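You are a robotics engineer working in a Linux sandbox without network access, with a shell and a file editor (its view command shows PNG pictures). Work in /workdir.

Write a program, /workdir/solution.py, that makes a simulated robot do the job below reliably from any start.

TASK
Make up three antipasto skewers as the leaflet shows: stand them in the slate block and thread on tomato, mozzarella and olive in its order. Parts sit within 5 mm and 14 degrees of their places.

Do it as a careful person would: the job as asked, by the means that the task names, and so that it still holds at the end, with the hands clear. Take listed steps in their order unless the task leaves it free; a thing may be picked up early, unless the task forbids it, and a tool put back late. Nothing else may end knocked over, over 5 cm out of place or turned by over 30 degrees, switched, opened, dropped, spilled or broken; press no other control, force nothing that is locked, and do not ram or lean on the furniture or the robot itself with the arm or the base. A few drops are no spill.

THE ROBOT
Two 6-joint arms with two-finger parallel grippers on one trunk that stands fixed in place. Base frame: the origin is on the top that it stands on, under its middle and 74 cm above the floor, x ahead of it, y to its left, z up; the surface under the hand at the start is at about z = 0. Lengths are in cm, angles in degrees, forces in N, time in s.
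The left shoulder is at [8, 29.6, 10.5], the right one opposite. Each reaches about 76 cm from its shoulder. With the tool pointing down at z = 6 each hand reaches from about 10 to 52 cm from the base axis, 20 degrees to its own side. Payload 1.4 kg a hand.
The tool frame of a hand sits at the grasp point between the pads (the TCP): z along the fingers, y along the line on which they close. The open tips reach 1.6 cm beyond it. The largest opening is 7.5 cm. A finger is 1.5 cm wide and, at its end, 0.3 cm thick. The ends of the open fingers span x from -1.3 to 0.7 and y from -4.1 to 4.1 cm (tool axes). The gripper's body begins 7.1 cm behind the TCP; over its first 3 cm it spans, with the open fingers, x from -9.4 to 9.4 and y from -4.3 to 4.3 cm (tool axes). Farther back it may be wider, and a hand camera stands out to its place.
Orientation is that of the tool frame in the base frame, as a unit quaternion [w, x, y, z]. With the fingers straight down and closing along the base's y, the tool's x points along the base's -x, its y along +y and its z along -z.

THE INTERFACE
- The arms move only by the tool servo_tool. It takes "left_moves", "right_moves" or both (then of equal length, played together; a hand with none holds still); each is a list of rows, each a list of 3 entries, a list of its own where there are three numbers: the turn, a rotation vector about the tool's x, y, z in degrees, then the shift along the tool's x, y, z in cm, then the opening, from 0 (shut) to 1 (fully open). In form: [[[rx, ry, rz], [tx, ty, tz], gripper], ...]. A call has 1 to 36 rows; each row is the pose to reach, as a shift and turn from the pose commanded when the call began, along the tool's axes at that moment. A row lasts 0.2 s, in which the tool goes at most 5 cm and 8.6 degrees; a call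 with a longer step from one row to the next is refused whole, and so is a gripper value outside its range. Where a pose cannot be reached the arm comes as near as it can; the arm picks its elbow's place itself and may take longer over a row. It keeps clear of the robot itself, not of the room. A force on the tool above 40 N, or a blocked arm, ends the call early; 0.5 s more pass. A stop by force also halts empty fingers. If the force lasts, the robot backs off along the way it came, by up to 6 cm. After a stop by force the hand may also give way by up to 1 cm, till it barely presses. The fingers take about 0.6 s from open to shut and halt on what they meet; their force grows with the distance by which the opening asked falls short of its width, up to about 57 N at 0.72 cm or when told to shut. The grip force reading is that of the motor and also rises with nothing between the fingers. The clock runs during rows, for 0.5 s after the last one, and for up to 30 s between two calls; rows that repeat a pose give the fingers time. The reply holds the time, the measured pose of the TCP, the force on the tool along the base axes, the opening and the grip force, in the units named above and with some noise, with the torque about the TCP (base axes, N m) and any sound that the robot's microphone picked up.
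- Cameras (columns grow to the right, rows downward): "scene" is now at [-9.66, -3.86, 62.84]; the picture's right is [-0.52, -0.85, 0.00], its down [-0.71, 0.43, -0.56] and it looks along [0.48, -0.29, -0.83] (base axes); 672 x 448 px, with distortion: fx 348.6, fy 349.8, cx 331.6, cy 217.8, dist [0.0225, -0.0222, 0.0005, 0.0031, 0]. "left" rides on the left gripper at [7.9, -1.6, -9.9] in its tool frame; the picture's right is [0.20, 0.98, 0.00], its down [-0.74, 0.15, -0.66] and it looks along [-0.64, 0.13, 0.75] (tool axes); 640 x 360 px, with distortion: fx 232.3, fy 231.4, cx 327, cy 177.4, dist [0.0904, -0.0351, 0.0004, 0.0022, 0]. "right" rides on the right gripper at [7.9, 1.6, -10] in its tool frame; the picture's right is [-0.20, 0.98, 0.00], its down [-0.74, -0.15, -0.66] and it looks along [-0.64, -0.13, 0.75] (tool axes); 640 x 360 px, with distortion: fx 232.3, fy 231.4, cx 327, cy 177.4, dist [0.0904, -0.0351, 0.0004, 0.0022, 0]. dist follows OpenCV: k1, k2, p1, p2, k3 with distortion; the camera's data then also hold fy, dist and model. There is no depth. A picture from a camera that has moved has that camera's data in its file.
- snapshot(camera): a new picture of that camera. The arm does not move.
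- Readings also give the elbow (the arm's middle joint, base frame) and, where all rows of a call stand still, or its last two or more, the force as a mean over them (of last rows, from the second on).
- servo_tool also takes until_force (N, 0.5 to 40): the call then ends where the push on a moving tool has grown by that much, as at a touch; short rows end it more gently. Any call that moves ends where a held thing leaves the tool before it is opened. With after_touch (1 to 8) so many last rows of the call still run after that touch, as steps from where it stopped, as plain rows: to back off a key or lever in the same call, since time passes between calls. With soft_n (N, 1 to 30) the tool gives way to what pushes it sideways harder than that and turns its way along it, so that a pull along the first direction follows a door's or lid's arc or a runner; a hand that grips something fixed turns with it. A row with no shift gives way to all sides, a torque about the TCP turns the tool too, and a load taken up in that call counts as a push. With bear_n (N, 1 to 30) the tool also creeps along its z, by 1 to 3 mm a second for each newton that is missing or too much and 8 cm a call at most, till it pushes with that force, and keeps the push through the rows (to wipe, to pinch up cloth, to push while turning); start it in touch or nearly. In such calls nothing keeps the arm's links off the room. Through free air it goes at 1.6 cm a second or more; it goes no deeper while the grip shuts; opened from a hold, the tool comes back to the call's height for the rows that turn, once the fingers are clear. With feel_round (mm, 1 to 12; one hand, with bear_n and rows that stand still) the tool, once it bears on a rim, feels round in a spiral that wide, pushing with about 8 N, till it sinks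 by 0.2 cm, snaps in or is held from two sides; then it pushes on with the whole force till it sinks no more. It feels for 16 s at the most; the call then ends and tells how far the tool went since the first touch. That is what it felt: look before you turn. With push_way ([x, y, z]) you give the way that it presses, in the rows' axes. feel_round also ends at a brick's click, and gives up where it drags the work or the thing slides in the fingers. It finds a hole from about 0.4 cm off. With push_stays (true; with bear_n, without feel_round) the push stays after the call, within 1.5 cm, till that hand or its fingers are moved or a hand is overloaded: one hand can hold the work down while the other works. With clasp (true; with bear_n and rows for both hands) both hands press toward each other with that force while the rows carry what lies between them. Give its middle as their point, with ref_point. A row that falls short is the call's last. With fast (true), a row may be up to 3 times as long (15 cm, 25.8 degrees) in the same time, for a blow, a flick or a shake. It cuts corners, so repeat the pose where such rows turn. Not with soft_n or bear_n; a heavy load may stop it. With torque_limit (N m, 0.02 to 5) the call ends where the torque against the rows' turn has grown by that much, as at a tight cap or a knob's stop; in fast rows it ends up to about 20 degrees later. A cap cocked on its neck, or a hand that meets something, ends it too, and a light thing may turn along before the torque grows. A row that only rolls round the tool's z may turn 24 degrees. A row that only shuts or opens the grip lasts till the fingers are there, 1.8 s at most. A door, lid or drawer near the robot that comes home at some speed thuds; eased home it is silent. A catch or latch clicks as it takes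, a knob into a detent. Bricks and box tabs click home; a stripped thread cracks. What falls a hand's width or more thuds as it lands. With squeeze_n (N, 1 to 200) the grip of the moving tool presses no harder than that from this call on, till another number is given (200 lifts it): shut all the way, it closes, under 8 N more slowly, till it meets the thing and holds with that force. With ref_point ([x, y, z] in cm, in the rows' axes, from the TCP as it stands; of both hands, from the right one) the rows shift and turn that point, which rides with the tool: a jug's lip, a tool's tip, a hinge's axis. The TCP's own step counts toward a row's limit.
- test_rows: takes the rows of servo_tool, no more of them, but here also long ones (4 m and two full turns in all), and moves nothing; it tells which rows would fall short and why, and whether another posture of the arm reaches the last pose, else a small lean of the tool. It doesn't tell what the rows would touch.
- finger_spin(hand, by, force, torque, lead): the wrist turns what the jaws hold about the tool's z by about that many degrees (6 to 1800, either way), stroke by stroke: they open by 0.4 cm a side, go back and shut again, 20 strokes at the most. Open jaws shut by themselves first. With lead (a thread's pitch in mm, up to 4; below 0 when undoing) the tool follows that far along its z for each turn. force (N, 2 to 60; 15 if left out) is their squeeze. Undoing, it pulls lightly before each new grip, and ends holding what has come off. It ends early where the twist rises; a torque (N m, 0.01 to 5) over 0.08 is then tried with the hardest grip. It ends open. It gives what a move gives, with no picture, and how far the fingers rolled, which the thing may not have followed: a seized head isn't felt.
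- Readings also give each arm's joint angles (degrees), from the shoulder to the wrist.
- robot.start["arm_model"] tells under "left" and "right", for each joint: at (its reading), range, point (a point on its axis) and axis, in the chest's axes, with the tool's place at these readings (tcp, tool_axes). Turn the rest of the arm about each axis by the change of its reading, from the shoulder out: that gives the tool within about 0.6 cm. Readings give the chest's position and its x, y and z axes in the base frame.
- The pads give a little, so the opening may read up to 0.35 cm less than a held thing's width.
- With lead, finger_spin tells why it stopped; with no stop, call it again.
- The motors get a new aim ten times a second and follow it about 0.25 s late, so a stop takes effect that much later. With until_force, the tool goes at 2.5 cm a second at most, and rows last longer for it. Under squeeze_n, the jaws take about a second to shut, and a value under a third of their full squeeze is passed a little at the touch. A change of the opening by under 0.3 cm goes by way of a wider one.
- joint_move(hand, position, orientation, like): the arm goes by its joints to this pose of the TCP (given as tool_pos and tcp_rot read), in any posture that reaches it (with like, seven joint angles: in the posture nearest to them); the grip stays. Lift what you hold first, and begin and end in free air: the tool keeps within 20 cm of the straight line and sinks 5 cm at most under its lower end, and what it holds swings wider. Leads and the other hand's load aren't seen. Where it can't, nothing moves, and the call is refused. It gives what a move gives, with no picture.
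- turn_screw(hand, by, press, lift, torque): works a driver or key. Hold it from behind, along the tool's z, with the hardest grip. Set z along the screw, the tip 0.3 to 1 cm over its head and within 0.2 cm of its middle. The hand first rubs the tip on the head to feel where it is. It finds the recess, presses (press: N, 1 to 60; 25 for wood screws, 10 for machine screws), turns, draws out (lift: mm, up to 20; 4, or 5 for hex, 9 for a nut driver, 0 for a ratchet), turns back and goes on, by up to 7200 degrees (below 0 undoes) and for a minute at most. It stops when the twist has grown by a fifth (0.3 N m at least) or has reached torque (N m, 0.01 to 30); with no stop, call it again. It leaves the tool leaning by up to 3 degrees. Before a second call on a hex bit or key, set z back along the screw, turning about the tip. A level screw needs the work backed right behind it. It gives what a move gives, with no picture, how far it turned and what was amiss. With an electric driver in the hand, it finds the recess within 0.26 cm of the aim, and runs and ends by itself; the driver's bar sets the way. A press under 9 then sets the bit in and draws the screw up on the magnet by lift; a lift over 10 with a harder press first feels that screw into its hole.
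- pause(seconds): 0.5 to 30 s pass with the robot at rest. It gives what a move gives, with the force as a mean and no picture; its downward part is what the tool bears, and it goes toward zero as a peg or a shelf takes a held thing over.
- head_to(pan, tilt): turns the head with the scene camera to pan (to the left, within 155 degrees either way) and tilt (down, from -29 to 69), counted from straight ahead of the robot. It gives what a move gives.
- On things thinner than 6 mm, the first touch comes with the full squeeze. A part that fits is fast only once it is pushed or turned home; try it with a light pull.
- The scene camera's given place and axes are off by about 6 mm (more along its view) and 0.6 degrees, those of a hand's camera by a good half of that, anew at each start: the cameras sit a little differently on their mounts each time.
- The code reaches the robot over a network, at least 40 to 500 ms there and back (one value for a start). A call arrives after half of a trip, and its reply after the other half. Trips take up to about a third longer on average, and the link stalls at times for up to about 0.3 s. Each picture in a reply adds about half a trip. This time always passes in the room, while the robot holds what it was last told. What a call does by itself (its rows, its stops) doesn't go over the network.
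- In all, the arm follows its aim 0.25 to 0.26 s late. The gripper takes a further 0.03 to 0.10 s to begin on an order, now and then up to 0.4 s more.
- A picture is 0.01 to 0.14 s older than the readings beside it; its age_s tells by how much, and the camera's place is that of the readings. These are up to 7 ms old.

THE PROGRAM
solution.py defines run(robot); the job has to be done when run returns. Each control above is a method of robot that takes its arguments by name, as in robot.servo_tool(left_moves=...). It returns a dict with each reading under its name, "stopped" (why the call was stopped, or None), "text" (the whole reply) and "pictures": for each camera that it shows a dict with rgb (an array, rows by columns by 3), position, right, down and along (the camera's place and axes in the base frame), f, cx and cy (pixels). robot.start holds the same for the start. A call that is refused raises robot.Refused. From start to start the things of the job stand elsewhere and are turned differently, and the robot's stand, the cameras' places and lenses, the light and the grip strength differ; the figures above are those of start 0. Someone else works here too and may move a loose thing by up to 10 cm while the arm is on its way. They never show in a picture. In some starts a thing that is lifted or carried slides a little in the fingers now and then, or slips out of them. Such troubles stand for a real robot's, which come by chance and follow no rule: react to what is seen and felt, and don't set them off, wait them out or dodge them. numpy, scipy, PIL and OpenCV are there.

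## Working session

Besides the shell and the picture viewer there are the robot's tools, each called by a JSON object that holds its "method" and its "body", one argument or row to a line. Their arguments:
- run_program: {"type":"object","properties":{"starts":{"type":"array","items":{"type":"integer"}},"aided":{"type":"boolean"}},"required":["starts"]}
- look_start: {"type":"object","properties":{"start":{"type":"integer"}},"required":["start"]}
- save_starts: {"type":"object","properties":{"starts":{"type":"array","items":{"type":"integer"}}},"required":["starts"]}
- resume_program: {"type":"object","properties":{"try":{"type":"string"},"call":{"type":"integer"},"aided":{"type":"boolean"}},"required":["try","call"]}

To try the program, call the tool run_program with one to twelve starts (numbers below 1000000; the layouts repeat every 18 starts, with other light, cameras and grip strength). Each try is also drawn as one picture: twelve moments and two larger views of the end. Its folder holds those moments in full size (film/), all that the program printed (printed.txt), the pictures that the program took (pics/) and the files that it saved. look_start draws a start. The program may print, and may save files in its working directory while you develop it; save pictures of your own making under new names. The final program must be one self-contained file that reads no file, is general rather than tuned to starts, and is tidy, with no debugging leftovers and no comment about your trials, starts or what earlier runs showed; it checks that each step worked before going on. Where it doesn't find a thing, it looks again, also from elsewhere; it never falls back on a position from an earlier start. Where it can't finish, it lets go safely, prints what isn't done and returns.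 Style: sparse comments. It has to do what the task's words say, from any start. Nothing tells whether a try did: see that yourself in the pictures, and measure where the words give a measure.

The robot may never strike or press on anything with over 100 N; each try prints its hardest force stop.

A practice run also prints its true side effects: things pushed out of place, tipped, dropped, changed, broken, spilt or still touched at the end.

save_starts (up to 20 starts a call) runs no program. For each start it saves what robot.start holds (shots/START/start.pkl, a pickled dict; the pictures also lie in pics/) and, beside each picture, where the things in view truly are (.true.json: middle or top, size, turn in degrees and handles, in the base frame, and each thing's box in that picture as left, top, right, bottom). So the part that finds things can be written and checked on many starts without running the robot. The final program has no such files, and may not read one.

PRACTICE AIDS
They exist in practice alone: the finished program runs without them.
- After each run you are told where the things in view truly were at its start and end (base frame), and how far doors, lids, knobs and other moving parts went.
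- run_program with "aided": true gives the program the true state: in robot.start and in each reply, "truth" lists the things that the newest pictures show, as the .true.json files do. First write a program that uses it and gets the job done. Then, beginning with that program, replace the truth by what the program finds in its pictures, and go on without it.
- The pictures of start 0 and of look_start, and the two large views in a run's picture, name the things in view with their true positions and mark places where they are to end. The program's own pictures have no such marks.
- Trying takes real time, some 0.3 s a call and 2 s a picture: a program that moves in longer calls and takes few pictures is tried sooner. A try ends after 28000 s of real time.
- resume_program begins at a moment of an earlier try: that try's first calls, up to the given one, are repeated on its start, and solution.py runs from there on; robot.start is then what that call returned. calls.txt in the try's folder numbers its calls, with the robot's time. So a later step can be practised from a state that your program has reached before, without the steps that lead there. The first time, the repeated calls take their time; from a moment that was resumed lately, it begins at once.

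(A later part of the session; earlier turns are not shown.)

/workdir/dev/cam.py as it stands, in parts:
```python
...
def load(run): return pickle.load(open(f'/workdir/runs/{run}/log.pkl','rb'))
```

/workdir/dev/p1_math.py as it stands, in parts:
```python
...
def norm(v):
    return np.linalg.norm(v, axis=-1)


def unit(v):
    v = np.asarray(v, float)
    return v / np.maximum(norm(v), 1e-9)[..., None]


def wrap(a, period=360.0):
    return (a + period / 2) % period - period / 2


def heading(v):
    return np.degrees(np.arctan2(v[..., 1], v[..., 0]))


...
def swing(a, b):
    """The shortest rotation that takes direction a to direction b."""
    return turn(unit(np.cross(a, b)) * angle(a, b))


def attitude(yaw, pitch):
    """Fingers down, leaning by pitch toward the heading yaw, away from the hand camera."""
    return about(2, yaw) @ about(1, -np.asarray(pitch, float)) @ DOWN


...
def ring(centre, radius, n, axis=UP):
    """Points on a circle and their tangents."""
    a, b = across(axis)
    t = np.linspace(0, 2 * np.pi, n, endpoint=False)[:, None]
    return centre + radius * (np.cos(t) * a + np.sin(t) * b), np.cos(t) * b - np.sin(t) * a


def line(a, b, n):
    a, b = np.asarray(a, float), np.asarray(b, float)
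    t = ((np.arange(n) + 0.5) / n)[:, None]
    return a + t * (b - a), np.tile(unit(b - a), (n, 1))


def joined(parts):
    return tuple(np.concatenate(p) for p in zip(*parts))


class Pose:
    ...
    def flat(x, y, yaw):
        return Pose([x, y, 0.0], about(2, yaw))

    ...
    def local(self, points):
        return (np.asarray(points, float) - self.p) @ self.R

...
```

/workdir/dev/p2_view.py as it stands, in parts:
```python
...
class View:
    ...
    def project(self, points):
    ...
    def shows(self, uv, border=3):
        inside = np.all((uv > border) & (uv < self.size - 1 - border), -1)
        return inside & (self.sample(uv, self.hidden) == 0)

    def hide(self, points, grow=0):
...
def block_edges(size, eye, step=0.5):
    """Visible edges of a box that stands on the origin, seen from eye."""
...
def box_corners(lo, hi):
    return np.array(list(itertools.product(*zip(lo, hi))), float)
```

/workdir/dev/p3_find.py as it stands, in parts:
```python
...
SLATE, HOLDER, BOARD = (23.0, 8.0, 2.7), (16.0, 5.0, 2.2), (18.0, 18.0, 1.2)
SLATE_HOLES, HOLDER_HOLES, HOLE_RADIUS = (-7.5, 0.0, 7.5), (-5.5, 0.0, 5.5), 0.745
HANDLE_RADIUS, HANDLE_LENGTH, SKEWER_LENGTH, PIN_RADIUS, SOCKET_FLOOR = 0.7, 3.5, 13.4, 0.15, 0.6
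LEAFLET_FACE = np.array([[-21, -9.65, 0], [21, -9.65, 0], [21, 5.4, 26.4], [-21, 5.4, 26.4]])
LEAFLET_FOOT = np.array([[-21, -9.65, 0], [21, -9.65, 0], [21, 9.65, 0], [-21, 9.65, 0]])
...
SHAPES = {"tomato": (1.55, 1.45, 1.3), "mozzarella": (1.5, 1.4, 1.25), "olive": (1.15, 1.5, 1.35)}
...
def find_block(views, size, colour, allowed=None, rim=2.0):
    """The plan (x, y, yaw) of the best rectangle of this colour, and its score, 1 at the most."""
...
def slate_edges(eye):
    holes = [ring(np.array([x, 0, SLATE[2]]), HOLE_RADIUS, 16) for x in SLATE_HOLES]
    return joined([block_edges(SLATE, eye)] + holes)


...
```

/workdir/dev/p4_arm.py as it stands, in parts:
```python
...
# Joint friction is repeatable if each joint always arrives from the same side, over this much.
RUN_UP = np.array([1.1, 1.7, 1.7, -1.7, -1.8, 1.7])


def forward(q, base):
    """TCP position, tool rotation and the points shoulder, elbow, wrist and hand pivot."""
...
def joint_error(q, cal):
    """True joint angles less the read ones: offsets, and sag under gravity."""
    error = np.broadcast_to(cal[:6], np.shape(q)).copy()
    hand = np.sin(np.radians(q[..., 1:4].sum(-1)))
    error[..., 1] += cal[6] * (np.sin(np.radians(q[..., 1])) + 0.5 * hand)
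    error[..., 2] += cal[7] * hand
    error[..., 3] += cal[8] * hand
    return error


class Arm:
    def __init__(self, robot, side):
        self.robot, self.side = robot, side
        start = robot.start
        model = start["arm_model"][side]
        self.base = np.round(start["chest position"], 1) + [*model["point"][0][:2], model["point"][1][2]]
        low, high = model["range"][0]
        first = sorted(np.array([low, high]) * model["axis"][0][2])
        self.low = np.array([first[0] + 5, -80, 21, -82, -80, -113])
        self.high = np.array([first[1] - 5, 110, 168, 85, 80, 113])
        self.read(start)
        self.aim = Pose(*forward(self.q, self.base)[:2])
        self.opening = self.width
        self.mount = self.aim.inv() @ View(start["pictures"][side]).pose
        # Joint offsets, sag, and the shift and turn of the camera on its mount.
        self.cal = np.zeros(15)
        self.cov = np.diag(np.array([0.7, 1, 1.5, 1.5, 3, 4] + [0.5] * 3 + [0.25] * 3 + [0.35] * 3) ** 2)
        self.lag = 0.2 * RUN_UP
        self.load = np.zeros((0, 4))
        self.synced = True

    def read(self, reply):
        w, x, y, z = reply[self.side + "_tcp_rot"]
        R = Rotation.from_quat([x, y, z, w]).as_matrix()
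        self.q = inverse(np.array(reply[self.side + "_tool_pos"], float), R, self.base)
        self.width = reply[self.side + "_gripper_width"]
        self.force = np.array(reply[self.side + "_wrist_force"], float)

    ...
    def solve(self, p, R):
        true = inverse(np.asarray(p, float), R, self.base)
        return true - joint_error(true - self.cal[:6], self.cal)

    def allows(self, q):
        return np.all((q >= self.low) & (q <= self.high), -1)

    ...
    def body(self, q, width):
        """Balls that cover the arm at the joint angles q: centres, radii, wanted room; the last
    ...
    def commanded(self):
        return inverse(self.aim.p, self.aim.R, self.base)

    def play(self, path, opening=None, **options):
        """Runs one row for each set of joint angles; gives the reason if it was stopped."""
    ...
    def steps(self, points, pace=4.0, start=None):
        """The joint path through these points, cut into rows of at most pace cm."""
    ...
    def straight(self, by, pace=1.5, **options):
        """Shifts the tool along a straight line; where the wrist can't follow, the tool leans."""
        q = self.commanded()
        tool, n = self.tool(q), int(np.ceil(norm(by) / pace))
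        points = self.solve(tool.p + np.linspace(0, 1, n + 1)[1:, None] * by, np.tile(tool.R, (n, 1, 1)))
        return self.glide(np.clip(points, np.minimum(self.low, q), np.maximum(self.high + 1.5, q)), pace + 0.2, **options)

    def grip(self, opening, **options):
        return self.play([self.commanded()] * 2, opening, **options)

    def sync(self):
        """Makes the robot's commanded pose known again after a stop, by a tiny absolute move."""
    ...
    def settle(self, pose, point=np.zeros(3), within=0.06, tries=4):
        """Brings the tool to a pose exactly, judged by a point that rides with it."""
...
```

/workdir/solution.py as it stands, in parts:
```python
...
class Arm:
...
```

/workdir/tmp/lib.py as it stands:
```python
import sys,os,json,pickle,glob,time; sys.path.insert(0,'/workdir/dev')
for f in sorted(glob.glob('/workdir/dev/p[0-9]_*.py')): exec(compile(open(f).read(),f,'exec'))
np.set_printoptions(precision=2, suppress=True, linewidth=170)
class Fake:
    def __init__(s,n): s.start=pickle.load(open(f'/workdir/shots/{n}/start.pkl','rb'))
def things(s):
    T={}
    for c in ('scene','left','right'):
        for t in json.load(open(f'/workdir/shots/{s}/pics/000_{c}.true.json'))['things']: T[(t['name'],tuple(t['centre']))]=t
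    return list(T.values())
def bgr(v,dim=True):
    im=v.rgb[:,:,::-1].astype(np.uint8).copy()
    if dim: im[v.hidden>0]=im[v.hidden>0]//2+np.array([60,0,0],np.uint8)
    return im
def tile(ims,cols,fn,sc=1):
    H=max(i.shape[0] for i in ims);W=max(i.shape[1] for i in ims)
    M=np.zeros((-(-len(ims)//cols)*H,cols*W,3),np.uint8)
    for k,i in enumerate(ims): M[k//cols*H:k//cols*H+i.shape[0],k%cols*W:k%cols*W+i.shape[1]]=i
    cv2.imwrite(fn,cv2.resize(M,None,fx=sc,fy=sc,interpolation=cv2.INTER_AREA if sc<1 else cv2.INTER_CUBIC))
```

View /workdir/tmp/a.png

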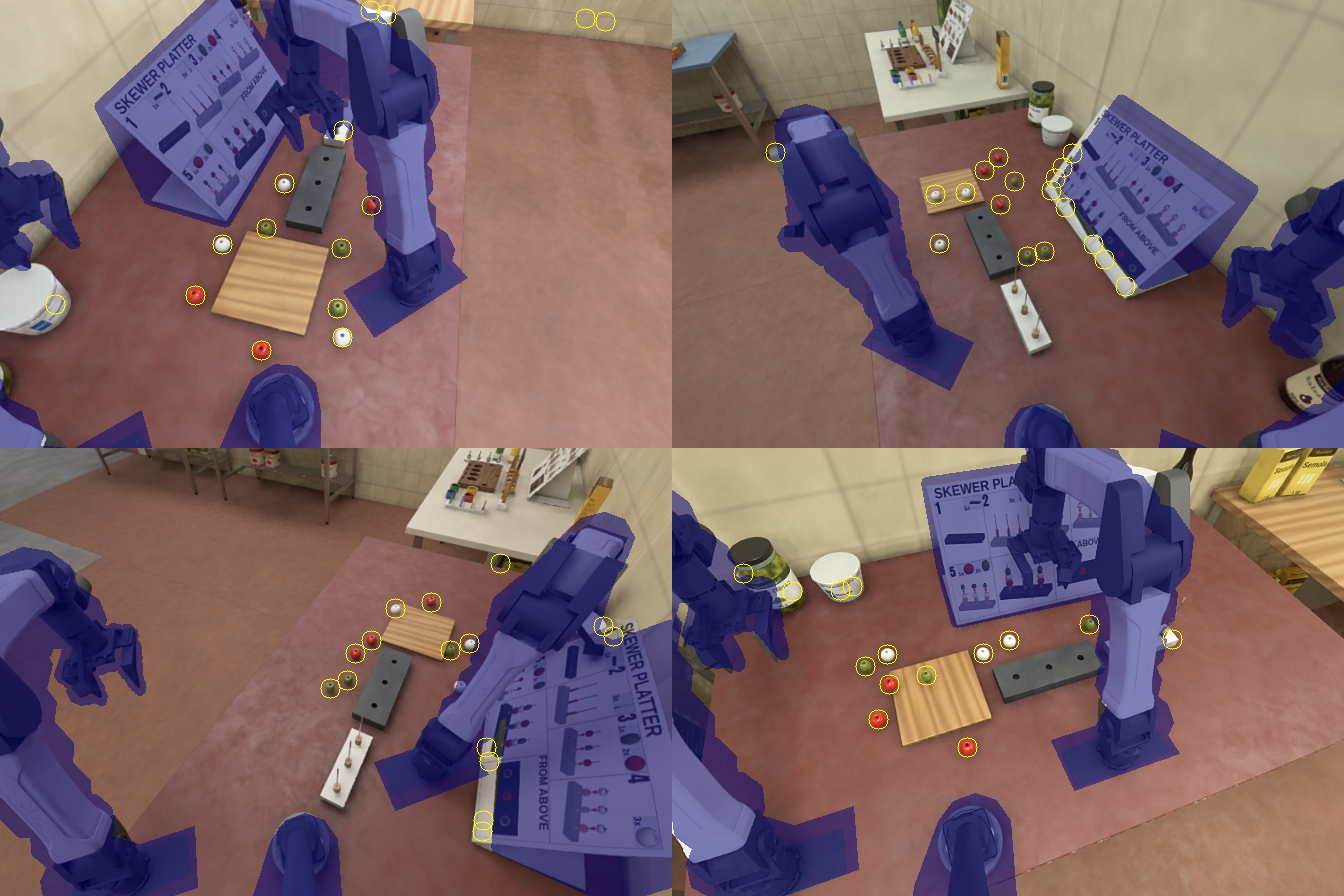

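```bash
cd /workdir; cat shots/0/pics/000_scene.true.json | python3 -c "
import json,sys
d=json.load(sys.stdin)
print([k for k in d])
for t in d['things']: print(t)
" | cut -c1-330 | head -24; cat dev/mont.py; python3 - <<'E'
import pickle
s=pickle.load(open('/workdir/shots/0/start.pkl','rb'))
print([k for k in s]); print(s['arm_model']['right']['range'], s['arm_model']['right']['axis'][0])
E
```

```text
['time_s', 'things']
{'name': 'cherry tomato', 'centre': [10.0, -1.1, 1.3], 'size': [3.1, 3.1, 2.6], 'yaw': -43.0, 'tilt': 0, 'foot_top_z': [0.0, 2.6], 'box': [252, 341, 271, 360]}
{'name': 'mozzarella ball', 'centre': [40.8, -20.7, 1.3], 'size': [3.0, 3.0, 2.5], 'yaw': 137.0, 'tilt': 0, 'foot_top_z': [0.0, 2.5], 'box': [278, 179, 290, 192]}
{'name': 'pitted olive', 'centre': [32.0, -12.2, 1.4], 'size': [2.3, 2.3, 2.7], 'yaw': 120.0, 'tilt': 0, 'foot_top_z': [0.0, 2.7], 'box': [261, 223, 272, 235]}
{'name': 'buffet skewer', 'centre': [52.7, -43.5, 7.3], 'size': [1.4, 1.4, 13.4], 'yaw': -45.0, 'tilt': 0, 'foot_top_z': [0.6, 14.0], 'box': [341, 78, 344, 120]}
{'name': 'pitted olive', 'centre': [19.8, -23.2, 1.4], 'size': [2.3, 2.3, 2.7], 'yaw': 9.0, 'tilt': 0, 'foot_top_z': [0.0, 2.7], 'box': [336, 241, 347, 255]}
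{'name': 'mozzarella ball', 'centre': [4.8, -14.0, 1.3], 'size': [3.0, 3.0, 2.5], 'yaw': -89.0, 'tilt': 0, 'foot_top_z': [0.0, 2.5], 'box': [333, 328, 350, 347]}
{'name': 'cherry tomato', 'centre': [25.7, -35.1, 1.3], 'size': [3.1, 3.1, 2.6], 'yaw': 53.0, 'tilt': 0, 'foot_top_z': [0.0, 2.6], 'box': [366, 197, 381, 211]}
{'name': 'buffet skewer', 'centre': [56.6, -47.4, 7.3], 'size': [1.4, 1.4, 13.4], 'yaw': -45.0, 'tilt': 0, 'foot_top_z': [0.6, 14.0], 'box': [344, 65, 349, 108]}
{'name': 'cherry tomato', 'centre': [25.4, 5.4, 1.3], 'size': [3.1, 3.1, 2.6], 'yaw': 105.0, 'tilt': 0, 'foot_top_z': [0.0, 2.6], 'box': [187, 287, 204, 304]}
{'name': 'mozzarella ball', 'centre': [33.2, -2.8, 1.3], 'size': [3.0, 3.0, 2.5], 'yaw': -59.0, 'tilt': 0, 'foot_top_z': [0.0, 2.5], 'box': [215, 237, 230, 252]}
{'name': 'pitted olive', 'centre': [9.6, -16.0, 1.4], 'size': [2.3, 2.3, 2.7], 'yaw': -54.0, 'tilt': 0, 'foot_top_z': [0.0, 2.7], 'box': [331, 302, 343, 315]}
{'name': 'slate block', 'centre': [36.4, -27.2, 1.4], 'size': [23.0, 8.0, 2.7], 'yaw': -45.0, 'tilt': 0, 'foot_top_z': [0.0, 2.7], 'box': [285, 145, 346, 235]}
{'name': 'mozzarella tub', 'centre': [38.0, 30.9, 3.8], 'size': [12.0, 12.0, 7.6], 'yaw': -54.0, 'tilt': 0, 'foot_top_z': [0.0, 7.6], 'box': [-18, 263, 71, 335]}
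{'name': 'green olives jar', 'centre': [27.9, 42.1, 8.0], 'size': [10.2, 10.2, 16.0], 'yaw': -38.0, 'tilt': 0, 'foot_top_z': [0.0, 16.0], 'box': [-17, 356, 13, 407]}
{'name': 'leaflet', 'centre': [59.9, -15.3, 13.3], 'size': [42.0, 19.3, 26.5], 'yaw': -49.0, 'tilt': 0, 'foot_top_z': [0.0, 26.5], 'box': [104, -5, 295, 222]}
{'name': 'beech board', 'centre': [21.2, -8.5, 0.6], 'size': [18.0, 18.0, 1.2], 'yaw': -45.0, 'tilt': 0, 'foot_top_z': [0.0, 1.2], 'box': [210, 231, 329, 336]}
import sys,cv2,numpy as np,glob,os
# mont.py out cols scale [crop x0,y0,x1,y1|-] files...
out,cols,sc,crop=sys.argv[1],int(sys.argv[2]),float(sys.argv[3]),sys.argv[4]
ims=[]
for f in sys.argv[5:]:
    im=cv2.imread(f)
    if crop!='-':
        x0,y0,x1,y1=map(int,crop.split(',')); im=im[y0:y1,x0:x1]
    im=cv2.resize(im,None,fx=sc,fy=sc,interpolation=cv2.INTER_CUBIC if sc>1 else cv2.INTER_AREA)
    cv2.putText(im,os.path.basename(f)[:-4],(4,14),0,.45,(0,255,255),1); ims.append(im)
H=max(i.shape[0] for i in ims);W=max(i.shape[1] for i in ims)
rows=-(-len(ims)//cols); M=np.zeros((rows*H,cols*W,3),np.uint8)
for k,i in enumerate(ims): M[k//cols*H:k//cols*H+i.shape[0],k%cols*W:k%cols*W+i.shape[1]]=i
cv2.imwrite(out,M)
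['stopped', 'text', 't', 'left_tool_pos', 'left_tcp_rot', 'left_wrist_force', 'left_ft_torque', 'left_gripper_width', 'left_grip_force', 'left_joint angles', 'left_elbow', 'right_tool_pos', 'right_tcp_rot', 'right_wrist_force', 'right_ft_torque', 'right_gripper_width', 'right_grip_force', 'right_joint angles', 'right_elbow', 'chest position', 'chest axes', 'head pan, tilt', 'pictures', 'arm_model']
[[-148.0, 173.0], [-88.0, 118.0], [0.0, 0.0], [2.0, 175.0], [-88.0, 88.0], [2.0, 178.0], [-118.0, 118.0]] [0.0, 0.0, 1.0]
```

```bash
cd /workdir; python3 - <<'E'
import re
s=open('dev/p4_arm.py').read()
s=s.replace('''    """True joint angles less the read ones: offsets, and sag under gravity."""
    error = np.broadcast_to(cal[:6], np.shape(q)).copy()''','''    """True joint angles less the read ones: offsets, backlash, and sag under gravity."""
    error = np.broadcast_to(cal[:6] + cal[15:21], np.shape(q)).copy()''')
s=s.replace('''        # Joint offsets, sag, and the shift and turn of the camera on its mount.
        self.cal = np.zeros(15)
        self.cov = np.diag(np.array([0.7, 1, 1.5, 1.5, 3, 4] + [0.5] * 3 + [0.25] * 3 + [0.35] * 3) ** 2)
''','''        self.cal = np.zeros(len(CAL_SPREAD))
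''')
s=s.replace('''RUN_UP = np.array([1.1, 1.7, 1.7, -1.7, -1.8, 1.7])
''','''RUN_UP = np.array([1.1, 1.7, 1.7, -1.7, -1.8, 1.7])
# What is calibrated: joint offsets, sag, the camera's shift and turn on its mount, backlash.
CAL_SPREAD = np.array([0.7, 1, 1.5, 1.5, 3, 4] + [0.5] * 3 + [0.25] * 3 + [0.35] * 3 + [0.12] * 6)
''')
open('dev/p4_arm.py','w').write(s)
E
cat > dev/p5_world.py <<'E'


# ---------------------------------------------------------------- what is in the way

def box_distance(points, size):
    d = np.abs(points - [0, 0, size[2] / 2]) - np.array(size) / 2
    return norm(np.maximum(d, 0)) + np.minimum(d.max(-1), 0)


def rod_distance(points, a, b):
    run, d = b - a, points - a
    t = np.clip(np.sum(d * run, -1) / (np.sum(run * run, -1) + 1e-9), 0, 1)
    return norm(d - t[..., None] * run)


def leaflet_distance(points):
    a, _, _, d = LEAFLET_FACE
    front = (points - a) @ unit(np.cross([1.0, 0, 0], d - a))
    back = (points - d) @ unit(np.cross(d - LEAFLET_FOOT[3], [1.0, 0, 0]))
    profile = np.maximum(np.maximum(front, back), points[..., 2] - d[2]) - 0.3
    side = np.abs(points[..., 0]) - d[0] * -1
    return np.hypot(np.maximum(profile, 0), np.maximum(side, 0)) + np.minimum(np.maximum(profile, side), 0)


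class Piece:
    """A piece of food by its centre and bore, or a skewer by its handle's end and its pin."""

    def __init__(self, kind, point, axis=UP):
        self.kind, self.point, self.axis = kind, np.array(point, float), unit(axis)

    def along(self, distance):
        return self.point + np.multiply.outer(distance, self.axis)

    def seen_from(self, pose):
        return Piece(self.kind, pose.local(self.point), self.axis @ pose.R)

    def rods(self):
        if self.kind != "skewer":
            return [(self.point, self.point, max(SHAPES[self.kind][0], SHAPES[self.kind][2]))]
        return [(self.along(HANDLE_RADIUS), self.along(HANDLE_LENGTH), HANDLE_RADIUS),
                (self.point, self.along(SKEWER_LENGTH), 0.5)]


class Table:
    def __init__(self):
        self.plans, self.pieces, self.rods = {}, [], []

    def pose(self, name):
        return Pose.flat(*self.plans[name])

    def level(self, point):
        """Height of the surface at a place."""
        for name, size in BLOCKS.items():
            if name in self.plans and np.all(np.abs(self.pose(name).local(point)[:2]) < np.array(size[:2]) / 2):
                return size[2]
        return 0.0

    def distance(self, points, skip=()):
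        near = points[..., 2].copy()
        for name, size in BLOCKS.items():
            if name in self.plans:
                near = np.minimum(near, box_distance(self.pose(name).local(points), size))
        if "leaflet" in self.plans:
            near = np.minimum(near, leaflet_distance(self.pose("leaflet").local(points)))
        for a, b, r in self.rods + [rod for p in self.pieces if p not in skip for rod in p.rods()]:
            near = np.minimum(near, rod_distance(points, a, b) - r)
        return near


class Mover:
    """Plans and runs an arm's moves among the things on the table."""

    def __init__(self, arm, other, table):
        self.arm, self.other, self.table = arm, other, table
        self.random = np.random.default_rng(0)

    def room(self, q, width=None, skip=()):
        """For each set of joint angles, the least clearance as a share of the wanted one."""
        arm = self.arm
        centres, radii, wanted, (shoulder, elbow) = arm.body(q, arm.opening if width is None else width)
        near = np.minimum(self.table.distance(centres, skip), rod_distance(centres, *HEAD_POST) - 2.5)
        near = np.minimum(near, box_distance(centres, (11, 11, 7)))
        balls, sizes, _, _ = self.other.body(self.other.q, self.other.width)
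        hand = balls[0, :-9]
        for ball, size in [*zip(balls[0, -9:], sizes[-9:]), *zip(hand[::5], sizes[:-9:5] + 2.5)]:
            near = np.minimum(near, norm(centres - ball) - size)
        own = np.minimum(rod_distance(centres, arm.base * [1, 1, 0], arm.base) - 4.5,
                         rod_distance(centres, shoulder[:, None], elbow[:, None]) - 3.5)
        own = np.minimum(own, box_distance(centres - arm.base * [1, 1, 0], (7.5, 20.5, 1.6)))
        near[:, :-8] = np.minimum(near, own)[:, :-8]
        return np.where(arm.allows(np.atleast_2d(q)), 0, -9) + ((near - radii) / wanted).min(1)

    def raised(self, q, by):
        tool = self.arm.tool(q)
        return np.clip(self.arm.solve(tool.p + by * UP, tool.R), self.arm.low + 1, self.arm.high - 1)

    def detours(self, start, goal):
        yield []
        step = self.arm.tool(goal).p[2] - self.arm.tool(start).p[2]
        for h in (2, 5, 9, 14, 20):
            first, last = self.raised(start, h + max(step, 0)), self.raised(goal, h + max(-step, 0))
            yield from ([first], [last], [first, last])
        for k in range(260):
            points = [self.raised(q, self.random.uniform(0, 16)) for q in (start, goal)]
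            points.insert(1, self.raised((start + goal) / 2, self.random.uniform(5, 25)))
            spread = np.outer([0.3, 1, 0.3], [10, 15, 15, 15, 15, 15]) * (0.5 + k / 130)
            yield list(np.clip(points + self.random.normal(0, spread), self.arm.low + 1, self.arm.high - 1))

    def route(self, goal, skip=()):
        """Points of a way to the goal that nowhere comes closer to things than its ends have to."""
        arm = self.arm
        start = np.clip(arm.commanded(), arm.low, arm.high)
        best, found = -0.5, None
        for k, points in enumerate(self.detours(start, goal)):
            path = np.array([start] + arm.steps(points + [goal], 1.3, start))
            room = self.room(np.clip(path, arm.low, arm.high), skip=skip)
            gone = np.r_[0, np.cumsum(norm(np.diff(forward(path, arm.base)[0], axis=0)))]
            wanted = np.minimum(np.minimum(room[0] + gone / 10, room[-1] + (gone[-1] - gone) / 10), 2)
            margin = ((room - wanted) / np.maximum(wanted, 0.6)).min()
            if margin > best:
                best, found = margin, points + [goal]
            if best > -0.15 - k / 1000:
                break
        return found

    def travel(self, goal, skip=()):
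        arm = self.arm
        points = self.route(goal, skip)
        if points is None:
            raise Setback("no free way for the arm")
        arm.sync()
        path = []
        for q in points:
            path += arm.steps([q], 3.0, path[-1] if path else None) + [q]
        stopped = arm.play(path)
        if stopped:
            raise Setback("the arm was stopped on its way: " + stopped)
E
python3 - <<'E'
s=open('/workdir/dev/p5_world.py').read()
s=s.replace('np.abs(points[..., 0]) - d[0] * -1','np.abs(points[..., 0]) - abs(d[0])')
s=s.replace('''def box_distance(''','''HEAD_POST = np.array([0.0, 0, 4]), np.array([-13.0, 0, 60])


class Setback(Exception):
    """A step that did not work."""


def box_distance(''',1)
open('/workdir/dev/p5_world.py','w').write(s)
s=open('/workdir/dev/p3_find.py').read()
s=s.replace('''SLATE_HOLES, HOLDER''','''BLOCKS = {"slate": SLATE, "holder": HOLDER, "board": BOARD}
SLATE_HOLES, HOLDER''',1)
open('/workdir/dev/p3_find.py','w').write(s)
E
cat tmp/fitm.py | head -40; python3 dev/mont.py tmp/a.png 2 1 - runs/007_start0/pics/00[1-9]_right.png 2>&1 | tail -1; ls runs/007_start0/pics | head
```

```text
import sys; sys.path.insert(0,'dev'); sys.path.insert(0,'tmp')
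from cal import *
def torq(q):
    a=np.radians(q); s2=np.sin(a[1]); s4=np.sin(a[1]+a[2]-np.radians(13.76)); s5=np.sin(a[1]+a[2]+a[3])
    return s2,s4,s5
for run,h in(('007_start0','right'),('007_start18','right'),('007_start6','left')):
    D=[d for d in pickle.load(open(f'tmp/{run}.pkl','rb')) if d['share']>.8]
    def pred(x,d,mode):
        q=d['q']+x[:6]
        s2,s4,s5=torq(d['q'])
        if mode>=1: q=q+np.array([0,x[12]*(s2+.5*s5),x[13]*s5,x[14]*s5,0,0])
        if mode>=2: q=q+x[15:21]*np.tanh((d['qc']-d['qprev'])/.3)
        T=Pose(*fk(q,BASE[h])); T0=Pose(*fk(d['q'],BASE[h])); E=T0.inv()@Pose(*d['c0'])
        return T@E.nudged(x[6:12])
    for mode in (0,1,2):
        def res(x,raw=False):
            r=[];rr=[]
            for d in D:
                c=pred(x,d,mode); e=np.r_[c.p-d['c1'][0],turn_of(c.R@d['c1'][1].T)]
                Lw=np.linalg.cholesky(np.linalg.inv(d['cov']*.3+np.diag([.02]*3+[.05]*3)**2)).T
                r.append(Lw@e)
                pt=Pose(*d['c1']).local(d['tool'][0]); rr.append(np.r_[c(pt)-d['tool'][0],e[3:]])
            if raw: return np.array(rr)
            return np.r_[np.concatenate(r),x/np.r_[[3]*6,[.3]*3,[.4]*3,[2]*3,[.5]*6]]
        s=least_squares(res,np.zeros(21)); 
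        print(run,mode,'chi',np.sqrt(np.mean(s.fun**2)).round(2),s.x[:6],s.x[6:12],s.x[12:],'\n    rms at tcp',res(s.x,True).std(0))
L=load('007_start0')[-96:]
for j in range(6):
    E=L[16*j:16*j+16]
    qc=np.array([ik(e['cp'],e['cR'],BASE['right'])[j] for e in E]); qm=np.array([ik(np.array(e['res']['right_tool_pos']),q2R(e['res']['right_tcp_rot']),BASE['right'])[j] for e in E])
    print(j,qm-qc[-1])
print(qc-qc[-1])
000_left.json
000_left.png
000_right.json
000_right.png
000_scene.json
000_scene.png
004_right.json
004_right.png
007_right.json
007_right.png
```

```bash
cd /workdir; cat > dev/p6_eye.py <<'E'


# ---------------------------------------------------------------- measuring with the hand camera

def marker_edges(name, eye):
    return slate_edges(eye) if name == "slate" else block_edges(BLOCKS[name], eye, 0.7)


def handle_edges(foot, axis, eye):
    """Points and tangents of a handle's silhouette."""
    side = unit(np.cross(axis, foot - eye))
    front = np.cross(side, axis) * np.sign(np.dot(np.cross(side, axis), eye - foot))
    top = foot + HANDLE_LENGTH * axis
    parts = [line(foot + s * HANDLE_RADIUS * side, top + s * HANDLE_RADIUS * side, 12) for s in (-1, 1)]
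    t = np.radians(np.linspace(-65, 65, 9))[:, None]
    for centre, out in ((foot, front), (top, -front)):
        parts.append((centre + HANDLE_RADIUS * (np.cos(t) * out + np.sin(t) * side), np.cos(t) * side - np.sin(t) * out))
    return joined(parts)


class Eye:
    """Keeps the arm's calibration and the places of slate and holder up to date, picture by picture."""

    MARKERS = ("slate", "holder")

    def __init__(self, arm, table):
        self.arm, self.table = arm, table
        self.n = len(CAL_SPREAD)
        self.cov = np.diag(np.r_[CAL_SPREAD, [0.8, 0.8, 0.8] * 2] ** 2)
        self.locked = False

    def span(self, name):
        k = self.n + 3 * self.MARKERS.index(name)
        return slice(k, k + 3)

    def forget(self, span, spread):
        self.cov[span, :] = self.cov[:, span] = 0
        self.cov[span, span] = np.diag(np.square(spread))

    def camera(self, x):
        return self.arm.tool(cal=x[:self.n]) @ self.arm.eye(x[:self.n])

    def state(self):
        return np.concatenate([self.arm.cal] + [self.table.plans[name] for name in self.MARKERS])

    def fit(self, view, start=None):
        edges = [marker_edges(name, self.table.pose(name).local(view.pose.p)) for name in self.MARKERS]

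        def outline(x):
            poses = [Pose.flat(*x[self.span(name)]) for name in self.MARKERS]
            parts = [(pose(points), tangents @ pose.R.T) for pose, (points, tangents) in zip(poses, edges)]
            return view.at(self.camera(x)).outline(*joined(parts))

        reaches = (5, 3, 2, 2) if start is None else (8, 6, 4, 3, 2, 2)
        fit = Fit(view, outline, self.state(), self.cov, reaches, start)
        cut = len(edges[0][0])
        seen, good = view.shows(outline(fit.x)[0]), np.zeros(1) if fit.good is None else fit.good
        fit.parts = {name: (seen[part].sum(), good[part].sum())
                     for name, part in zip(self.MARKERS, (slice(cut), slice(cut, None)))}
        return fit

    def rough(self, view, name, plan):
        """The state that brings a marker to where the view shows it."""
        corners = box_corners(*np.outer([-0.5, 0.5], BLOCKS[name]) + [0, 0, BLOCKS[name][2] / 2])[1::2]
        plan[2] = self.table.plans[name][2] + wrap(plan[2] - self.table.plans[name][2], 180)
        uv, x, root = view.project(Pose.flat(*plan)(corners)), self.state(), np.linalg.cholesky(self.cov)

        def misses(e):
            y = x + root @ e
            return np.r_[e, (view.at(self.camera(y)).project(Pose.flat(*y[self.span(name)])(corners)) - uv).ravel() / 4]

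        return x + root @ least_squares(misses, np.zeros(len(x)), max_nfev=6).x

    def look(self, held=None):
        arm = self.arm
        arm.cal[15:] = 0
        self.forget(slice(15, 21), CAL_SPREAD[15:])
        self.cov[:6, :6] += np.eye(6) * 0.02 ** 2
        view = arm.look()
        bare = view.hidden.copy()
        things = self.table.pieces + ([held.seen_from(arm.tool().inv())] if held else [])
        for a, b, r in (rod for thing in things for rod in thing.rods()):
            view.hide(np.r_[ring(a, r, 8, unit(a - view.pose.p))[0], ring(b, r, 8, unit(b - view.pose.p))[0]], 2)
        fit = self.fit(view)
        seen, good = fit.parts["slate"]
        if not self.locked or good < 0.6 * seen:
            plan, score = find_block([view], SLATE, "slate", norm(GRID - self.table.plans["slate"][:2]) < 26)
            if score > 0.4:
                fit = max(fit, self.fit(view, self.rough(view, "slate", plan)), key=lambda f: f.count)
        view.fixed = fit.count > 25 and fit.share > 0.62 and fit.surprise < 7
        note("look", fit.parts, round(fit.surprise, 1), view.fixed)
        if view.fixed:
            arm.cal, self.cov, self.locked = fit.x[:self.n], (fit.cov + fit.cov.T) / 2, True
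            self.table.plans.update({name: fit.x[self.span(name)] for name in self.MARKERS})
        view.pose, view.hidden = self.camera(self.state()), bare
        return view
E
cat > dev/build.py <<'E'
import sys,glob
parts=sorted(glob.glob('/workdir/dev/p[0-9]_*.py'))+['/workdir/dev/'+a for a in sys.argv[1:]]
open('/workdir/solution.py','w').write(''.join(open(f).read() for f in parts))
E
cat > dev/xbase.py <<'E'


import pickle, traceback
np.set_printoptions(precision=2, suppress=True, linewidth=200)
OUT = open("out.txt", "w"); KEEP = []
def note(*a):
    print(*a, file=OUT, flush=True)
def keep(tag, view, **k):
    KEEP.append(dict(tag=tag, n=SPY.n, pose=(view.pose.p, view.pose.R), truth=SPY.truth, **k))
    pickle.dump(KEEP, open("keep.pkl", "wb"))
class Spy:
    def __init__(s, r):
        s.r, s.start, s.Refused, s.n, s.truth, s.last = r, r.start, r.Refused, 0, r.start.get("truth"), None
    def __getattr__(s, name):
        def call(**k):
            s.n += 1
            res = getattr(s.r, name)(**k)
            s.truth = res.get("truth") or s.truth
            if name != "snapshot": s.last = res
            if res.get("stopped"): note("   call", s.n, name, "stopped:", res["stopped"])
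            return res
        return call
def true_things(name=None):
    t = SPY.truth; t = t["things"] if isinstance(t, dict) else t
    return [x for x in t if name is None or name in x["name"]]
def true_near(name, p):
    L = true_things(name)
    if not L: return None
    t = min(L, key=lambda t: norm(np.array(t["centre"]) - p))
    return np.array(t["centre"]), t["tilt"]
def setup(robot):
    global SPY
    SPY = robot = Spy(robot)
    table = Table()
    for n, k in (("slate", "slate"), ("board", "board"), ("leaflet", "leaflet")):
        t = true_things(k)[0]; table.plans[n] = np.array([*t["centre"][:2], t["yaw"]])
    table.plans["holder"] = np.r_[table.pose("slate")([23, 0, 0])[:2], table.plans["slate"][2]]
    for k in SHAPES:
        for t in true_things(k):
            if t["size"][0] < 4: table.pieces.append(Piece(k, t["centre"]))
    side = "left" if table.plans["slate"][1] > 0 else "right"
    arm, other = Arm(robot, side), Arm(robot, "left" if side == "right" else "right")
    table.pieces += [Piece("skewer", table.pose("holder")([x, 0, .6])) for x in HOLDER_HOLES]
    return robot, table, arm, Mover(arm, other, table), Eye(arm, table)
def options(mover, point, yaws, pitches, width, skip=(), back=0.0, offset=np.zeros(3)):
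    arm = mover.arm
    out = heading(point - arm.base)
    Y, P = (g.ravel() for g in np.meshgrid(yaws, pitches))
    R = attitude(out + Y, P)
    p = point - R @ offset
    room = np.min([mover.room(arm.solve(p - b * R[:, :, 2], R), width, skip) for b in np.atleast_1d(back)], 0)
    return Y, P, R, p, room
def calibrate(mover, eye, table):
    arm = mover.arm
    for yaw, pitch, x in ((0, 25, 0), (-50, 25, 0), (50, 25, 0), (0, 30, 12)):
        pt = table.pose("slate")([x, 0, 2.7])
        Y, P, R, p, room = options(mover, pt, np.arange(-70, 71, 10.), np.arange(15, 46, 5.), 7.5, back=17)
        k = np.argmax(np.minimum(room, 2.5) - np.hypot(Y - yaw, P - pitch) / 40)
        mover.travel(arm.solve(p[k] - 17 * R[k][:, 2], R[k]))
        v = eye.look(); keep("cal", v)
        note("cal", Y[k], P[k], room[k].round(1), arm.cal[:15], table.plans["slate"], table.plans["holder"])
E
cat > dev/x1.py <<'E'
def run(robot):
    robot, table, arm, mover, eye = setup(robot)
    calibrate(mover, eye, table)
    sk = [p for p in table.pieces if p.kind == "skewer"]
    for i in range(3):
        s = sk[i]; hole_x = SLATE_HOLES[i]
        s.point = table.pose("holder")([HOLDER_HOLES[i], 0, .6])
        arm.opening = 3.0
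        Y, P, R, p, room = options(mover, s.along(8.8), np.arange(-70, 71, 10.), np.arange(20, 41, 5.), 3.0, [s], back=(0, 3, 7))
        k = np.argmax(np.minimum(room, 2) - np.abs(Y) / 100 - P / 50)
        note("pick", i, Y[k], P[k], room[k]); R = R[k]; pitch = P[k]
        mover.travel(arm.solve(s.along(8.8) - 7 * R[:, 2], R), [s])
        v = eye.look(); keep("hover", v)
        s.point = table.pose("holder")([HOLDER_HOLES[i], 0, .6])
        arm.straight(5.5 * R[:, 2])
        arm.settle(Pose(s.along(8.8), R))
        v = eye.look(); keep("at", v, tool=(arm.tool().p, arm.tool().R), foot=s.point)
        note("at", arm.tool().p - s.along(8.8), true_near("skewer", s.along(6.7)), s.along(6.7))
        arm.grip(0)
        note("width", arm.width, arm.force)
        v = eye.look(); keep("shut", v, tool=(arm.tool().p, arm.tool().R), foot=s.point)
        held = s.seen_from(arm.tool()); table.pieces.remove(s)
        arm.load = np.array([[*held.along(d), r] for d, r in ((.7, .7), (2, .7), (3.2, .7), (6, .3), (12, .3), (13.2, .3))])
        arm.straight(4.5 * UP, 0.8)
        v = eye.look(held); h = held.seen_from(arm.tool().inv()); keep("lifted", v, foot=h.point, axis=h.axis)
        note("lifted", h.along(6.7), true_near("skewer", h.along(6.7)), arm.force)
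        hole = table.pose("slate")([hole_x, 0, 3.3])
        Y, P, R, p, room = options(mover, hole + UP, np.arange(-70, 71, 10.), [pitch], 0.3, offset=held.point)
        k = np.argmax(np.minimum(room, 2) - np.abs(Y) / 100)
        R = R[k]; R = swing(R @ held.axis, UP) @ R
        mover.travel(arm.solve(hole + 2 * UP - R @ held.point, R))
        for j in range(2):
            hole = table.pose("slate")([hole_x, 0, 3.3])
            arm.settle(Pose(hole + .5 * UP - R @ held.point, R), held.point)
            v = eye.look(held); h = held.seen_from(arm.tool().inv()); keep("over", v, foot=h.point, axis=h.axis)
            note("over", h.point - hole, h.along(6.7) - table.pose("slate").p, true_near("skewer", h.along(6.7)), true_things("slate")[0]["centre"], arm.force)
        r = arm.straight(-3.4 * UP, 0.3, until_force=8)
        v = eye.look(held); h = held.seen_from(arm.tool().inv()); keep("down", v, foot=h.point, axis=h.axis)
        note("down", r, h.point - hole, true_near("skewer", h.along(6.7)), arm.force)
        arm.grip(3.0); arm.load = np.zeros((0, 4))
        s.point = table.pose("slate")([hole_x, 0, .6]); table.pieces.append(s)
        arm.straight(-8 * arm.tool().R[:, 2])
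        v = eye.look(); keep("left", v)
        note("left", true_near("skewer", h.along(6.7)), s.along(6.7))
E
python3 dev/build.py xbase.py x1.py; python3 -m pyflakes solution.py 2>/dev/null; python3 -c "import solution" ; rm -f out.txt
```

```text
(no output)
```

{"method": "run_program", "body": {
  "starts": [0],
  "aided": true
}}

```text
start 0: the program ran to its end; ended at 116 s after 81 calls; force stops 0; side effects: none; picture: runs/009_start0/film.png
truly, at the start (base frame, cm): cherry tomato middle [10.0, -1.1, 1.3], turned -43.0 degrees; mozzarella ball middle [40.8, -20.7, 1.3], turned 137.0 degrees; pitted olive middle [32.0, -12.2, 1.4], turned 120.0 degrees; buffet skewer middle [52.7, -43.5, 7.3], turned -45.0 degrees; pitted olive middle [19.8, -23.2, 1.4], turned 9.0 degrees; mozzarella ball middle [4.8, -14.0, 1.3], turned -89.0 degrees; cherry tomato middle [25.7, -35.1, 1.3], turned 53.0 degrees; buffet skewer middle [56.6, -47.4, 7.3], turned -45.0 degrees; cherry tomato middle [25.4, 5.4, 1.3], turned 105.0 degrees; mozzarella ball middle [33.2, -2.8, 1.3], turned -59.0 degrees; pitted olive middle [9.6, -16.0, 1.4], turned -54.0 degrees; slate block middle [36.4, -27.2, 1.4], turned -45.0 degrees; mozzarella tub middle [38.0, 30.9, 3.8], turned -54.0 degrees; green olives jar middle [27.9, 42.1, 8.0], turned -38.0 degrees; leaflet middle [59.9, -15.3, 13.3], turned -49.0 degrees; beech board middle [21.2, -8.5, 0.6], turned -45.0 degrees
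truly, at the end (base frame, cm): buffet skewer middle [33.5, -24.1, 9.4], turned -20.0 degrees; cherry tomato middle [10.0, -1.1, 1.3], turned -43.0 degrees; mozzarella ball middle [40.8, -20.7, 1.3], turned 137.0 degrees; pitted olive middle [32.0, -12.2, 1.4], turned 120.0 degrees; buffet skewer middle [38.6, -29.2, 9.4], turned -28.0 degrees; pitted olive middle [19.8, -23.2, 1.4], turned 9.0 degrees; mozzarella ball middle [4.8, -14.0, 1.3], turned -89.0 degrees; cherry tomato middle [25.7, -35.1, 1.3], turned 53.0 degrees; buffet skewer middle [43.9, -34.6, 9.4], turned -33.0 degrees; cherry tomato middle [25.4, 5.4, 1.3], turned 105.0 degrees; mozzarella ball middle [33.2, -2.8, 1.3], turned -59.0 degrees; pitted olive middle [9.6, -16.0, 1.4], turned -54.0 degrees; mozzarella tub middle [38.0, 30.9, 3.8], turned -54.0 degrees; slate block middle [36.4, -27.2, 1.4], turned -45.0 degrees; green olives jar middle [27.9, 42.1, 8.0], turned -38.0 degrees; leaflet middle [59.9, -15.3, 13.3], turned -49.0 degrees
```

```bash
cd /workdir; cat runs/009_start0/out.txt; ls runs/009_start0/pics | grep png | tr '\n' ' '
```

```text
look {'slate': (np.int64(161), np.int64(96)), 'holder': (np.int64(48), np.int64(46))} 3.2 True
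cal 0.0 25.0 6.2 [ 0.37 -0.67  0.15 -0.34  2.31 -2.89  0.02  0.01 -0.02  0.1   0.09  0.02 -0.01 -0.06 -0.05] [ 37.9  -28.62 -45.  ] [ 52.12 -42.85 -45.03]
look {'slate': (np.int64(119), np.int64(75)), 'holder': (np.int64(47), np.int64(47))} 2.0 True
cal -50.0 25.0 6.4 [ 0.08 -1.04  0.55  0.    2.66 -3.31  0.08 -0.17 -0.17 -0.19  0.03  0.17  0.14 -0.2  -0.05] [ 38.01 -28.66 -44.82] [ 52.3  -42.87 -44.83]
look {'slate': (np.int64(186), np.int64(112)), 'holder': (np.int64(63), np.int64(54))} 5.5 True
cal 50.0 25.0 6.4 [ 0.08 -1.46  0.74  0.05  2.77 -3.3   0.02 -0.24 -0.07 -0.39  0.14  0.28  0.2  -0.02 -0.09] [ 38.15 -28.68 -44.81] [ 52.31 -42.75 -44.84]
look {'slate': (np.int64(63), np.int64(28)), 'holder': (np.int64(56), np.int64(56))} 2.1 True
cal 0.0 30.0 6.4 [-0.39 -1.18  0.6  -0.13  2.82 -4.08  0.12 -0.02  0.14 -0.46  0.04  0.24 -0.07 -0.02 -0.06] [ 38.34 -28.9  -44.49] [ 52.57 -42.89 -44.53]
pick 0 0.0 30.0 1.9832772715399787
look {'slate': (np.int64(22), np.int64(11)), 'holder': (np.int64(55), np.int64(55))} 3.6 True
look {'slate': (np.int64(19), np.int64(11)), 'holder': (np.int64(54), np.int64(54))} 3.0 True
at [ 0.09 -0.23 -0.4 ] (array([ 48.8, -39.6,   7.3]), 0) [ 48.64 -39.02   7.3 ]
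width 0.17 [ 1.7 -0.2  1.5]
look {'slate': (np.int64(20), np.int64(11)), 'holder': (np.int64(53), np.int64(52))} 1.4 True
look {'slate': (np.int64(0), np.int64(0)), 'holder': (np.int64(15), np.int64(14))} 0.7 False
lifted [ 48.62 -38.96  10.85] (array([ 48.7, -39.6,  10.7]), 1) [-1.5 -0.4 -1.9]
look {'slate': (np.int64(149), np.int64(83)), 'holder': (np.int64(69), np.int64(67))} 0.9 True
over [0.08 0.09 0.58] [-5.35  5.36 10.58] (array([ 33.5, -24. ,  10.6]), 1) [36.4, -27.2, 1.4] [ 0.  -1.5  2.6]
look {'slate': (np.int64(149), np.int64(88)), 'holder': (np.int64(69), np.int64(64))} 2.4 True
over [ 0.04 -0.15  0.49] [-5.13  5.17 10.49] (array([ 33.5, -24.1,  10.5]), 0) [36.4, -27.2, 1.4] [ 0.7 -0.2  1. ]
   call 27 servo_tool stopped: stopped in row 8 (right hand): the force on the tool changed by as much as was asked; the commanded pose now lies on the row's line, as far along as the tool got
look {'slate': (np.int64(147), np.int64(80)), 'holder': (np.int64(68), np.int64(64))} 0.4 True
down stopped in row 8 (right hand): the force on the tool changed by as much as was asked; the commanded pose now lies on the row's line, as far along as the tool got [-0.11 -0.06 -0.6 ] (array([ 33.5, -24. ,   9.4]), 0) [-0.9 -1.3 -0.6]
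look {'slate': (np.int64(142), np.int64(84)), 'holder': (np.int64(66), np.int64(66))} 0.3 True
left (array([ 33.5, -24.1,   9.4]), 0) [ 33.1  -23.73   7.3 ]
pick 1 0.0 30.0 2.0196867201516153
look {'slate': (np.int64(0), np.int64(0)), 'holder': (np.int64(33), np.int64(33))} 1.3 True
look {'slate': (np.int64(0), np.int64(0)), 'holder': (np.int64(14), np.int64(13))} 0.9 False
at [ 0.02 -0.1   0.04] (array([ 52.7, -43.5,   7.3]), 0) [ 52.58 -42.93   7.3 ]
width 0.19 [-0.8 -0.3  1.1]
look {'slate': (np.int64(0), np.int64(0)), 'holder': (np.int64(14), np.int64(14))} 0.8 False
look {'slate': (np.int64(0), np.int64(0)), 'holder': (np.int64(8), np.int64(8))} 0.7 False
lifted [ 52.61 -42.74  11.34] (array([ 52.7, -43.4,  11.3]), 0) [-0.5 -0.1  0.6]
look {'slate': (np.int64(94), np.int64(58)), 'holder': (np.int64(70), np.int64(58))} 2.2 True
over [ 0.23 -0.15  0.54] [ 0.21 -0.13 10.54] (array([ 38.8, -29.4,  10.6]), 0) [36.4, -27.2, 1.4] [-0.2  0.1  1. ]
look {'slate': (np.int64(95), np.int64(55)), 'holder': (np.int64(71), np.int64(58))} 2.1 True
over [ 0.1  -0.04  0.4 ] [ 0.12 -0.04 10.4 ] (array([ 38.7, -29.3,  10.4]), 0) [36.4, -27.2, 1.4] [-3.1  0.5  0.2]
   call 49 servo_tool stopped: stopped in row 7 (right hand): the force on the tool changed by as much as was asked; the commanded pose now lies on the row's line, as far along as the tool got
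look {'slate': (np.int64(93), np.int64(50)), 'holder': (np.int64(71), np.int64(68))} 0.5 True
down stopped in row 7 (right hand): the force on the tool changed by as much as was asked; the commanded pose now lies on the row's line, as far along as the tool got [-0.08  0.17 -0.62] (array([ 38.6, -29.2,   9.4]), 1) [-0.9 -0.2  0.3]
look {'slate': (np.int64(88), np.int64(48)), 'holder': (np.int64(70), np.int64(70))} 0.8 True
left (array([ 38.6, -29.2,   9.4]), 0) [ 38.43 -28.98   7.3 ]
pick 2 0.0 25.0 5.22143090982938
look {'slate': (np.int64(0), np.int64(0)), 'holder': (np.int64(12), np.int64(12))} 1.4 False
look {'slate': (np.int64(0), np.int64(0)), 'holder': (np.int64(14), np.int64(14))} 1.1 False
at [-0.05  0.03  0.08] (array([ 56.6, -47.4,   7.3]), 0) [ 56.51 -46.79   7.3 ]
width 0.18 [0.9 0.3 1.8]
look {'slate': (np.int64(0), np.int64(0)), 'holder': (np.int64(14), np.int64(14))} 1.1 False
look {'slate': (np.int64(0), np.int64(0)), 'holder': (np.int64(13), np.int64(13))} 0.5 False
lifted [ 56.06 -46.68   8.84] (array([ 56.2, -47.2,   8.9]), 1) [ 5.3 -2.1  4.8]
look {'slate': (np.int64(38), np.int64(21)), 'holder': (np.int64(67), np.int64(67))} 0.6 True
over [0.04 0.01 0.61] [ 5.39 -5.28 10.61] (array([ 44.1, -34.6,  10.7]), 0) [36.4, -27.2, 1.4] [-1.6 -0.5  0.4]
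look {'slate': (np.int64(37), np.int64(20)), 'holder': (np.int64(67), np.int64(67))} 0.7 True
over [ 0.12 -0.08  0.59] [ 5.47 -5.32 10.59] (array([ 44.2, -34.7,  10.7]), 0) [36.4, -27.2, 1.4] [0.  0.1 1.8]
   call 77 servo_tool stopped: stopped in row 8 (right hand): the force on the tool changed by as much as was asked; the commanded pose now lies on the row's line, as far along as the tool got
look {'slate': (np.int64(28), np.int64(19)), 'holder': (np.int64(67), np.int64(67))} 0.5 True
down stopped in row 8 (right hand): the force on the tool changed by as much as was asked; the commanded pose now lies on the row's line, as far along as the tool got [-0.21 -0.03 -0.63] (array([ 43.9, -34.6,   9.5]), 0) [-2.8 -0.1 -0.5]
look {'slate': (np.int64(26), np.int64(18)), 'holder': (np.int64(68), np.int64(67))} 0.7 True
left (array([ 43.9, -34.6,   9.4]), 0) [ 43.75 -34.25   7.3 ]
000_left.png 000_right.png 000_scene.png 002_right.png 005_right.png 007_right.png 010_right.png 012_right.png 020_right.png 022_right.png 024_right.png 029_right.png 032_right.png 034_right.png 038_right.png 042_right.png 047_right.png 049_right.png 051_right.png 056_right.png 059_right.png 061_right.png 065_right.png 069_right.png 076_right.png 079_right.png 081_right.png 087_right.png 094_right.png 096_right.png 100_right.png 
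```

```bash
cd /workdir; cat > tmp/t2.py <<'E'
from lib import *
import sys
run=sys.argv[1]
def loadview(run,name):
    j=json.load(open(f'runs/{run}/pics/{name}.json')); j['rgb']=cv2.imread(f'runs/{run}/pics/{name}.png')[:,:,::-1]
    return j
print(open(f'runs/{run}/pics/002_right.json').read()[:600])
E
python3 tmp/t2.py 009_start0; python3 dev/mont.py tmp/a.png 2 1 - runs/009_start0/pics/{002,005,007,010,022,032}_right.png
```

```text
{"position": [17.69, -27.23, 24.22], "right": [0.0985, 0.9911, 0.0892], "down": [0.4111, -0.1222, 0.9034], "along": [0.9063, -0.0524, -0.4194], "f": 232.3, "cx": 327.0, "cy": 177.4, "fy": 231.4, "dist": [0.0904, -0.0351, 0.0004, 0.0022, 0], "model": "radial", "age_s": 0.038}
```

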